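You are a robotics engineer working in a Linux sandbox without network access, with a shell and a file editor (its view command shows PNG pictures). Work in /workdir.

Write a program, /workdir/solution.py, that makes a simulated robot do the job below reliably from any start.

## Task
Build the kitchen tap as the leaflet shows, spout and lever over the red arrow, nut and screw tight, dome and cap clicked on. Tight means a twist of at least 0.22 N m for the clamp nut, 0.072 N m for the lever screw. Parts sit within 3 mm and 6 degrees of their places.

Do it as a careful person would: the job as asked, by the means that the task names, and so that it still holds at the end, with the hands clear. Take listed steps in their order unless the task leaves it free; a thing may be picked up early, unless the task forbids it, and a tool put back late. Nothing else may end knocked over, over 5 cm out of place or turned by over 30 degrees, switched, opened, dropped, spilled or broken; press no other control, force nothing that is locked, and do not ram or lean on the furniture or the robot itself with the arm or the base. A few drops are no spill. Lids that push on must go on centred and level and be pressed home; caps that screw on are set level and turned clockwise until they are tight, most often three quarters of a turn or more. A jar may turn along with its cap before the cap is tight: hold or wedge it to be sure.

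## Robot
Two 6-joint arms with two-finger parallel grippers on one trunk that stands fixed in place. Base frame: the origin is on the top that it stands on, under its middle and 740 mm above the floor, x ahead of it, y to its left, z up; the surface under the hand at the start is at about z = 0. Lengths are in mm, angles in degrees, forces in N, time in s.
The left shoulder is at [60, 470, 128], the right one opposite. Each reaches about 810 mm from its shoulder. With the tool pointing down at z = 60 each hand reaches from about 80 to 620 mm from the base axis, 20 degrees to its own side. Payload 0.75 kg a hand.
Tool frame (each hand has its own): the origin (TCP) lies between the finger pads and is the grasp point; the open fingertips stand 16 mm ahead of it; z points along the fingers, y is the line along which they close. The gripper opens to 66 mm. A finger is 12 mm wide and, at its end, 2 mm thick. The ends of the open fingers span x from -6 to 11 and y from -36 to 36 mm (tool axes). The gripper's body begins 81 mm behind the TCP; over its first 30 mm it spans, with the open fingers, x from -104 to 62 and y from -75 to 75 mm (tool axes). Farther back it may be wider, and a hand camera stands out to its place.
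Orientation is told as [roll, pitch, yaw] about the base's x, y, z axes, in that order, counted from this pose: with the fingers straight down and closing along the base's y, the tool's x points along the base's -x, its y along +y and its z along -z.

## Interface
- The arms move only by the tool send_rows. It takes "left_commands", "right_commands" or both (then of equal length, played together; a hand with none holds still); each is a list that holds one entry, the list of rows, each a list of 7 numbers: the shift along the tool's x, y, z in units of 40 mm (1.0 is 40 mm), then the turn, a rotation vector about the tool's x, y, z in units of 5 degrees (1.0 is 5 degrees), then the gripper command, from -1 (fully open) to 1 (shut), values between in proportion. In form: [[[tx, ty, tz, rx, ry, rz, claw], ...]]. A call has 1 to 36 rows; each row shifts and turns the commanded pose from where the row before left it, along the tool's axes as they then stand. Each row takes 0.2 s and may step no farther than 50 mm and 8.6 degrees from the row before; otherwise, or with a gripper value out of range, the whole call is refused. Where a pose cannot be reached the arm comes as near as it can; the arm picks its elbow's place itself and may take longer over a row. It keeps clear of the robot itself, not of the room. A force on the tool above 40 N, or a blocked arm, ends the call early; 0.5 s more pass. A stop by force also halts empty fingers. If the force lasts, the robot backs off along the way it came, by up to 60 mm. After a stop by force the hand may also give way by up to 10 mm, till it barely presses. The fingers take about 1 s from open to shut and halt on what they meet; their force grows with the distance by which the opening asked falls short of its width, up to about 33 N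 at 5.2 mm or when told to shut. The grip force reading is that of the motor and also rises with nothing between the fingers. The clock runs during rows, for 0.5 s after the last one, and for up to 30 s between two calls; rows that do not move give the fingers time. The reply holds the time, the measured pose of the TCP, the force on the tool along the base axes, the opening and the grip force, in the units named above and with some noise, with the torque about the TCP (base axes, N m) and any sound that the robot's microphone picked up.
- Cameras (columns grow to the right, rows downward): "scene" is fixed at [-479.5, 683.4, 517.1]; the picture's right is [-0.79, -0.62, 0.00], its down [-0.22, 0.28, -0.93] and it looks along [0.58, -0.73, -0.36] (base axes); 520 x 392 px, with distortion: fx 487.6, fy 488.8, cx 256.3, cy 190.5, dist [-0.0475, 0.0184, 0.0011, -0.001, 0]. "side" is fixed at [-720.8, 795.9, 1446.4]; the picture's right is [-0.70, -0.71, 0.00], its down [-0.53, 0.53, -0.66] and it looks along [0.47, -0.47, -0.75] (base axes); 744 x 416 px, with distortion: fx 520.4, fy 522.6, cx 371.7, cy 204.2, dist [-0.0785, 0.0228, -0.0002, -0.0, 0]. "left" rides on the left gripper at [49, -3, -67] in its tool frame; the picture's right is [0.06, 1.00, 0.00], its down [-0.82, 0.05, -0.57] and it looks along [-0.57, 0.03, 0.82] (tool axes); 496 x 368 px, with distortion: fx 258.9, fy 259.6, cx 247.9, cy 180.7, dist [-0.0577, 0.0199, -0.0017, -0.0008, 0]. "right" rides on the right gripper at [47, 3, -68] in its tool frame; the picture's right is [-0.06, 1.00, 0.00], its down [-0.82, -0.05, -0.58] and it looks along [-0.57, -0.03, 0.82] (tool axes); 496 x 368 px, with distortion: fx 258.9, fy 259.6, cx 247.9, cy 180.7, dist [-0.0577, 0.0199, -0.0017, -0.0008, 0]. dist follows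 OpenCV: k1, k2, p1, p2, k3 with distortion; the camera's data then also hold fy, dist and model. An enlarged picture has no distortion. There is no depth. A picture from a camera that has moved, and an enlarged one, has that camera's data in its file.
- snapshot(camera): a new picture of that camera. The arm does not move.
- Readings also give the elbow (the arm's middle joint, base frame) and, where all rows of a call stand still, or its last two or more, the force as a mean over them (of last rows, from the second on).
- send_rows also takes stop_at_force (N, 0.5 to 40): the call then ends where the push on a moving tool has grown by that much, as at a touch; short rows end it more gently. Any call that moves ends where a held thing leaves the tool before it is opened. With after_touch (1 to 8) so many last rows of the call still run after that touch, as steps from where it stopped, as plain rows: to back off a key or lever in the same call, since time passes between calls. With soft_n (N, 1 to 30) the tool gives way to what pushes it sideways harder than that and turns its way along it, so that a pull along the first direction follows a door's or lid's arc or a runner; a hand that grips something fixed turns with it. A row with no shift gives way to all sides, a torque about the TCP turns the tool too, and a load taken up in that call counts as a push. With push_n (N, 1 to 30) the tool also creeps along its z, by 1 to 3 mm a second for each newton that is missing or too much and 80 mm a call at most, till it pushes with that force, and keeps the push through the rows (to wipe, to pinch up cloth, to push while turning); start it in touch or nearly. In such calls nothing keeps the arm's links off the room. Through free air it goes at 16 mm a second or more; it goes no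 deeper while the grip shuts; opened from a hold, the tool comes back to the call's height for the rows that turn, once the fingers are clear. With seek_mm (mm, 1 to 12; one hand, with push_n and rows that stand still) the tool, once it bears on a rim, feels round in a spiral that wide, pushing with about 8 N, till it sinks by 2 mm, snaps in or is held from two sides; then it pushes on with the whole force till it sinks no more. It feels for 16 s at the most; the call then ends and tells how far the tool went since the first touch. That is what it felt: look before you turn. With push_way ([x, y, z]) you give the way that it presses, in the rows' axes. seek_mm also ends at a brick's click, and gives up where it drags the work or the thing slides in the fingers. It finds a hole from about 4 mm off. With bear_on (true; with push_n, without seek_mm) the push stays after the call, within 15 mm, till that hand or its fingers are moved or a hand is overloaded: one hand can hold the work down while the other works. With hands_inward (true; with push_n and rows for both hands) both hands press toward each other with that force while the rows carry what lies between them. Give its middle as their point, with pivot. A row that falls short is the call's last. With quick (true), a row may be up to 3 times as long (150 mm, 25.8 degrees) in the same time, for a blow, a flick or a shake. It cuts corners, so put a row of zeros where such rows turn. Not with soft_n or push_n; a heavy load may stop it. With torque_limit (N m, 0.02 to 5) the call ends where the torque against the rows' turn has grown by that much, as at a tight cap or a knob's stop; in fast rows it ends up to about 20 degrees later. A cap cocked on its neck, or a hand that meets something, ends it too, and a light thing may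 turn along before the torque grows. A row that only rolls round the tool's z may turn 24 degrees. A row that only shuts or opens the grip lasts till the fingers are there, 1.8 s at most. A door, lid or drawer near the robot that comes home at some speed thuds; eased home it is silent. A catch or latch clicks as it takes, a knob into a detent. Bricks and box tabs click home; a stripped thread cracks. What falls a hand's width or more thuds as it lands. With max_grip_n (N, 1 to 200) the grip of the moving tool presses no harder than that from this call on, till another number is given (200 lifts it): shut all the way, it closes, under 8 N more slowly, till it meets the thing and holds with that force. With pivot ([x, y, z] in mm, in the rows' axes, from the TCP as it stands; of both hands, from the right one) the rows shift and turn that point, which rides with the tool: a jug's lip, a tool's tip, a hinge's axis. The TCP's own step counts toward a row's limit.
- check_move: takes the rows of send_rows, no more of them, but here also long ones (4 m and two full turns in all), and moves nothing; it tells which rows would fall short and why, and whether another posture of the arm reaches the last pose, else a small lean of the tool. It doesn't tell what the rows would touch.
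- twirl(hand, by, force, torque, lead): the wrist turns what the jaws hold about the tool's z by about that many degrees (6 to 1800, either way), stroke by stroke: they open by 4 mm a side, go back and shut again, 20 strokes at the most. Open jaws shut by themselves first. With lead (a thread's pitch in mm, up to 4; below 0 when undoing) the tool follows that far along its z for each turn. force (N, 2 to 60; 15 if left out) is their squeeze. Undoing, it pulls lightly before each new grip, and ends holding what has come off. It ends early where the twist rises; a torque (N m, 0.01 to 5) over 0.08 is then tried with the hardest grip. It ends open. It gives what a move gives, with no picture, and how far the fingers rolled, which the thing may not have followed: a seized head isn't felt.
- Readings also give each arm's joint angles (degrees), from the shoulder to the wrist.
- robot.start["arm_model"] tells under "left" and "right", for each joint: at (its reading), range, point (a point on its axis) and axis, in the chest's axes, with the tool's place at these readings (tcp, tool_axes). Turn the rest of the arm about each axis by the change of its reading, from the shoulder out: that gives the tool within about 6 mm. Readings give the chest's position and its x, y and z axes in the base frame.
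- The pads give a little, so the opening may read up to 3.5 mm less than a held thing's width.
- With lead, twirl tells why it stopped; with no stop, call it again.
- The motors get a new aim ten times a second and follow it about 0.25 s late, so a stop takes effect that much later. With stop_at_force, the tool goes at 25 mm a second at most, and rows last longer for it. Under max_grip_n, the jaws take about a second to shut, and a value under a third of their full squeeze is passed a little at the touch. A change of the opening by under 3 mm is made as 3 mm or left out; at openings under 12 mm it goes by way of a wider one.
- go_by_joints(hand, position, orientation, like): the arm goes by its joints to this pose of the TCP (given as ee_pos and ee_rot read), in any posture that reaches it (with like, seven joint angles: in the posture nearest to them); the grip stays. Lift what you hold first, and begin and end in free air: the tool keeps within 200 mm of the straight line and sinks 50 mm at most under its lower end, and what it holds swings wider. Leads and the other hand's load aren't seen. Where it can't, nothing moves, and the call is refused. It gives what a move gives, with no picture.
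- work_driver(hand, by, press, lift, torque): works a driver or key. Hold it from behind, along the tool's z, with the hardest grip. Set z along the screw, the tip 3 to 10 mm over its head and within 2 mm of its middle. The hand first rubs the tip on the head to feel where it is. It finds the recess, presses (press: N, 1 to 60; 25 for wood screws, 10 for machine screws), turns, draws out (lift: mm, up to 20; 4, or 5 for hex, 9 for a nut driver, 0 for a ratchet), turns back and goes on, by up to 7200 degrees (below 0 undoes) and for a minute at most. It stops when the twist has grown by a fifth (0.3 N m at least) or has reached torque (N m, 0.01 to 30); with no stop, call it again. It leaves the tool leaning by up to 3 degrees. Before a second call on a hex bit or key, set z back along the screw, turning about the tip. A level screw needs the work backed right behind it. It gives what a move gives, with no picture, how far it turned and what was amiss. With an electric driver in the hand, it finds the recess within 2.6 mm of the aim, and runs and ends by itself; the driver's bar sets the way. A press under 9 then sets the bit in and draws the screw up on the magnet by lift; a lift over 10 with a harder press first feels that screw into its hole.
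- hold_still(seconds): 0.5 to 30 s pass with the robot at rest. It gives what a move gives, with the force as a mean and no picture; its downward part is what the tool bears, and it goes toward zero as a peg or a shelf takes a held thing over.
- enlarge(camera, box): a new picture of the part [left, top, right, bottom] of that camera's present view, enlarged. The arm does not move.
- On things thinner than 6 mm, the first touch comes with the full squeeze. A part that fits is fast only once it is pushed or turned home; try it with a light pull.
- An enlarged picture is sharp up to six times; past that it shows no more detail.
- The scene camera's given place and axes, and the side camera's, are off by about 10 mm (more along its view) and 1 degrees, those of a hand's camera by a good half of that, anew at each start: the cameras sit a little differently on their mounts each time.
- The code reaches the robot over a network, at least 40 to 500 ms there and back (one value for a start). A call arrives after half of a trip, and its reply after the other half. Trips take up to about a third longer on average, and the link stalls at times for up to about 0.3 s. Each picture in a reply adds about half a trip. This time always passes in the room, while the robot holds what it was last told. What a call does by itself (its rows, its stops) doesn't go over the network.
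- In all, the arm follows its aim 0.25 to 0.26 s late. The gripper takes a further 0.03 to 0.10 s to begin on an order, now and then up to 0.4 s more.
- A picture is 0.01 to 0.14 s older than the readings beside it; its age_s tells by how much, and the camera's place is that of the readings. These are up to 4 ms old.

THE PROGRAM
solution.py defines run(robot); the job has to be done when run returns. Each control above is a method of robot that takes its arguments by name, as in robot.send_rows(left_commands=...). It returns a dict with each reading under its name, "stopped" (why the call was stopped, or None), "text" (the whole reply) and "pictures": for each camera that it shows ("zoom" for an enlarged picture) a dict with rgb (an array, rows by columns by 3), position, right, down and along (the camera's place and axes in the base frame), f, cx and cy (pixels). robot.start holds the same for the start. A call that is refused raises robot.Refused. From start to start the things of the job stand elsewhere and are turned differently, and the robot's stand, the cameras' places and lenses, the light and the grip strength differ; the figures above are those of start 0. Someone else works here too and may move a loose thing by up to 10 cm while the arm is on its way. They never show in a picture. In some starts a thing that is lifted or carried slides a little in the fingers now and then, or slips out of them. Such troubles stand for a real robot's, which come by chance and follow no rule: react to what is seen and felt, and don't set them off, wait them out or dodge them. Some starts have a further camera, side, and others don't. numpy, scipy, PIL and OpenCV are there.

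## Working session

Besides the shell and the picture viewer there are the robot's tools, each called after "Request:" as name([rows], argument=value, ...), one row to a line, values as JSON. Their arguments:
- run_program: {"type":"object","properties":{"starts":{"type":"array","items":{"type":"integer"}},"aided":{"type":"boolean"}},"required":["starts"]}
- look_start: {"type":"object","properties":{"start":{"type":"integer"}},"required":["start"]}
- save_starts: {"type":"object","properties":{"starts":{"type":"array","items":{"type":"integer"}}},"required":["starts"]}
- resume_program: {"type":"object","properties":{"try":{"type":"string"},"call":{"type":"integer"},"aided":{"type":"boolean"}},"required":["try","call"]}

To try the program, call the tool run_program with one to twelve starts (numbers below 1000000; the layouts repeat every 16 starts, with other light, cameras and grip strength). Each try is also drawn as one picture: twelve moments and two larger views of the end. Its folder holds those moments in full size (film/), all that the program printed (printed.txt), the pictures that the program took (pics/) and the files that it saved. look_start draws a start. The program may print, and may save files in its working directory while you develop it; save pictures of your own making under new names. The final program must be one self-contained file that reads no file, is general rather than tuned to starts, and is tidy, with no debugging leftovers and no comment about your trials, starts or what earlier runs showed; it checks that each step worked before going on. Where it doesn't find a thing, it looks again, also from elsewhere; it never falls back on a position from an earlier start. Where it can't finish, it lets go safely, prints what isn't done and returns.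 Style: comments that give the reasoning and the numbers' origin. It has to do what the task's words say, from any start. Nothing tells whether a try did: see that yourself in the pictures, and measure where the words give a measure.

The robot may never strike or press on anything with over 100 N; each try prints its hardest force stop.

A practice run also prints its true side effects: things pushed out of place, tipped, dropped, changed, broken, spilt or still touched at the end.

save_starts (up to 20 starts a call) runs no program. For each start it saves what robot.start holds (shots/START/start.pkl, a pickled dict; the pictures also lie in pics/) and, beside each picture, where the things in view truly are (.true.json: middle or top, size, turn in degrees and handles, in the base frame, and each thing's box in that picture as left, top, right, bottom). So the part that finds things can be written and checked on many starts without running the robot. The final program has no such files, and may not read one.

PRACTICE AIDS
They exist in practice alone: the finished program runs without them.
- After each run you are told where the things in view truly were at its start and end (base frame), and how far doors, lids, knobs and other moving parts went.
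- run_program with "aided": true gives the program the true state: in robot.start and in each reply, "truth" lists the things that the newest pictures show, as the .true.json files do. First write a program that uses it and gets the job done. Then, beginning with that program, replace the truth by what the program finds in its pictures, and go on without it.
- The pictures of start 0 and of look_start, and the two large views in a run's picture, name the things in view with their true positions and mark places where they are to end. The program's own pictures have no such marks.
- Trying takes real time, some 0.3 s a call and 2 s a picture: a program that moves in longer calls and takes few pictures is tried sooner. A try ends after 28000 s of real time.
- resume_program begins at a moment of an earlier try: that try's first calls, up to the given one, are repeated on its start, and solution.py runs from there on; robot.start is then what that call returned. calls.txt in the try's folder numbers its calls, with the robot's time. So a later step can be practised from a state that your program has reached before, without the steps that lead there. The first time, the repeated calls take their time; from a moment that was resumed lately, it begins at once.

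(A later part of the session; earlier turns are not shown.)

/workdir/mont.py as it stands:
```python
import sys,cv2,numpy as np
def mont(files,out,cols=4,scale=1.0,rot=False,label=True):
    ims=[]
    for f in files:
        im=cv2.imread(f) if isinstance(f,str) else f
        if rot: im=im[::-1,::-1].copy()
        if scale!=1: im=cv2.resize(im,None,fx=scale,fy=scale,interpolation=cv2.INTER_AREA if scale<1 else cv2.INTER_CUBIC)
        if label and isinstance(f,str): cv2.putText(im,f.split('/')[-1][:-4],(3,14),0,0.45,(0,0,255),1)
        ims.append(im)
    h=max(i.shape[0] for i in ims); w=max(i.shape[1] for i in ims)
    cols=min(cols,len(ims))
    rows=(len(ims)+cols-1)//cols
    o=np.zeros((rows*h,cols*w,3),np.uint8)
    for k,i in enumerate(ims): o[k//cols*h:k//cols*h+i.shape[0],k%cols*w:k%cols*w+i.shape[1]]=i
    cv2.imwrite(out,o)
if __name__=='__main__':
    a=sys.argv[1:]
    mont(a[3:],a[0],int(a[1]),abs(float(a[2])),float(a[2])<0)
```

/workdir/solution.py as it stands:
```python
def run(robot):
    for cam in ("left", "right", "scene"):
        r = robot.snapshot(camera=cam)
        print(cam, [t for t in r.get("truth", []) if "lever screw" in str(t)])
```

```bash
cd /workdir && cp dev/clean_v6.py.txt solution.py && cmp solution.py runs/079_start264/solution.py && echo restored
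cat > dev/t52.py <<'EOF'
import glob,os,cv2,sys
sys.path.insert(0,'dev')
from mont import mont
def go(s,idx,out,cols,scale):
    run=f'runs/079_start{s}'; ims=[]
    fs=sorted([f for f in glob.glob(run+'/pics/*.png') if not os.path.basename(f).startswith('000')],key=lambda f:int(os.path.basename(f).split('_')[0]))
    for i in idx:
        im=cv2.resize(cv2.imread(fs[i]),(496,368)); cv2.putText(im,f'{i}',(3,50),0,1.8,(0,0,255),4); ims.append(im)
    mont(ims,out,cols,scale)
go(267,list(range(120,300,3))+list(range(300,338)),'v/a.png',14,0.27)
go(273,range(90,132),'v/b.png',14,0.27)
EOF
python3 dev/t52.py
```

```text
restored
```

View /workdir/v/a.png

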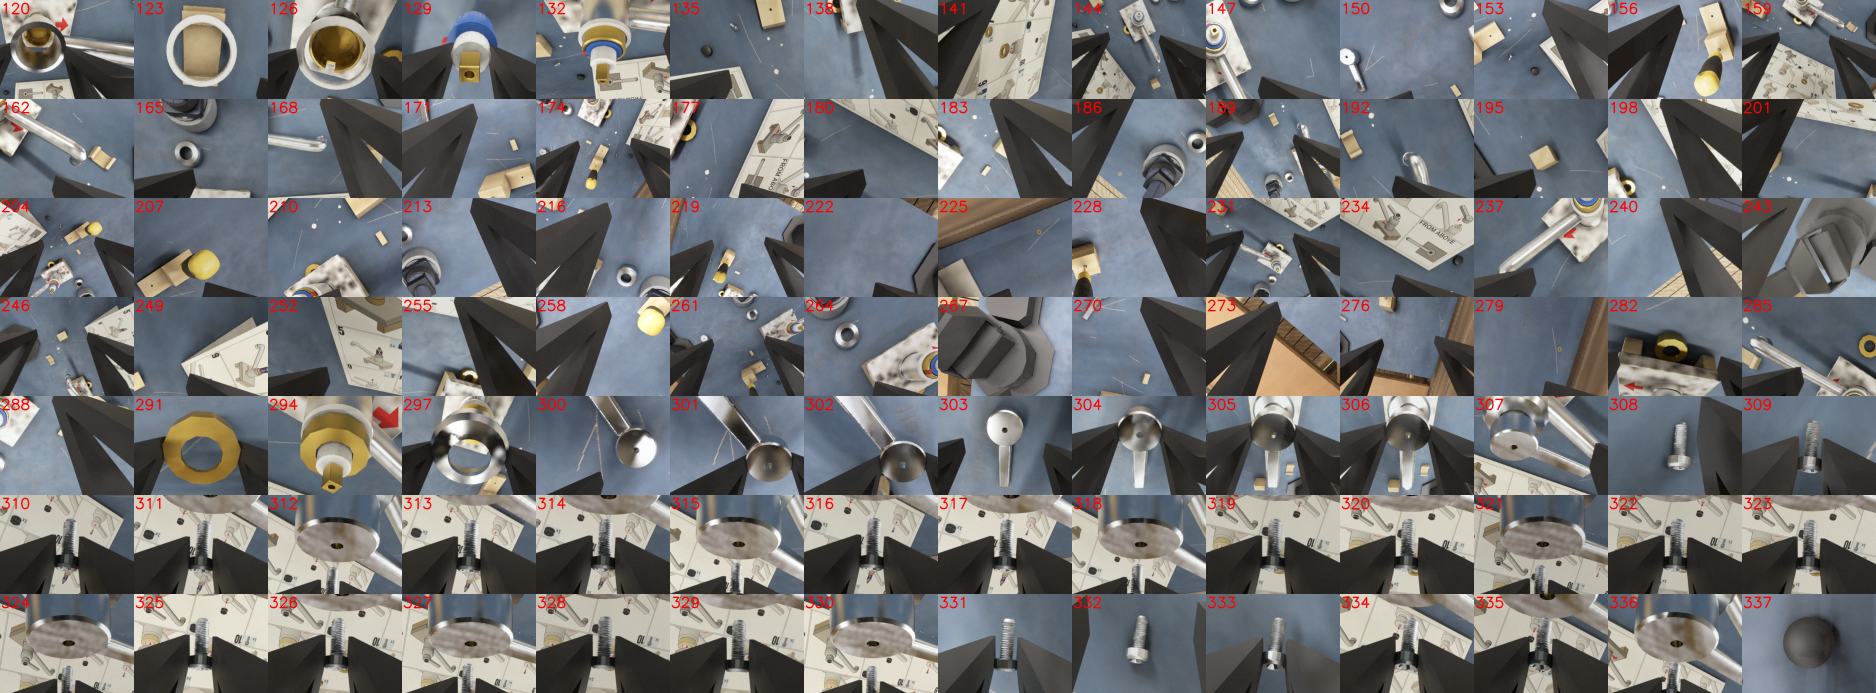

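View /workdir/v/b.png

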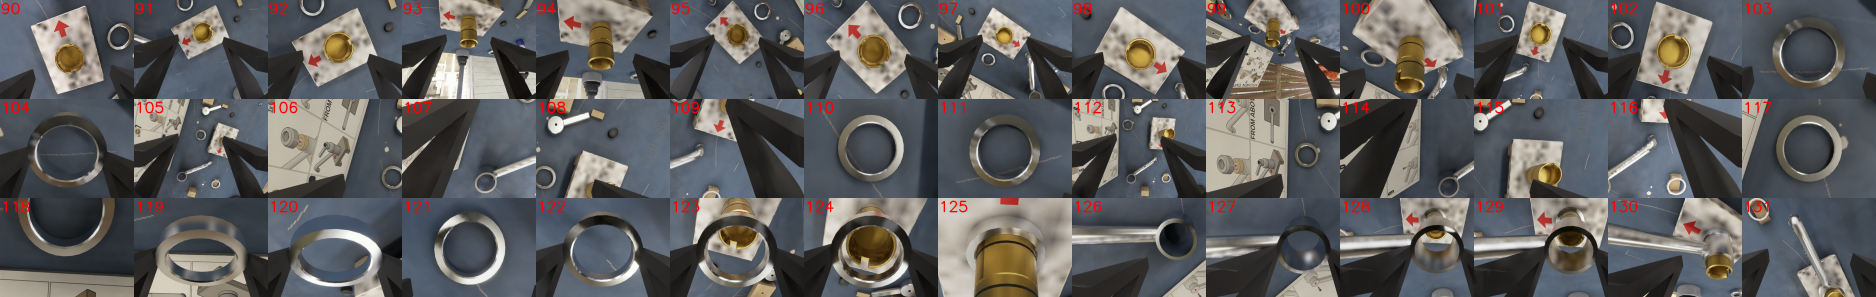

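```bash
cd /workdir && cmp solution.py runs/079_start273/solution.py && python3 -c "import solution; print(solution.run)" && grep -n -E "^(import|from) " solution.py && cat runs/079_start*/printed.txt | grep "On the way"
```

```text
<function run at 0x7f5abacef240>
14:import collections
15:import contextlib
16:import copy
17:import functools
18:import itertools
19:import math
21:import cv2
22:import numpy as np
23:from scipy import ndimage
24:from scipy.spatial import cKDTree
25:from scipy.spatial.transform import Rotation
On the way: the dome is not where it was (1x)
On the way: the spout has turned (1x)
On the way: the fingers slid off the screw (2x)
On the way: the spout has turned (1x); the clamp nut is not between the fingers (1x); the screw does not find its way on (1x)
On the way: the fingers slid off the screw (1x)
On the way: the screw does not find its way on (1x)
On the way: the spout has turned (1x)
On the way: the spout has turned (1x)
On the way: the base ring slipped out of the fingers (1x); the base ring is not between the fingers (1x)
```

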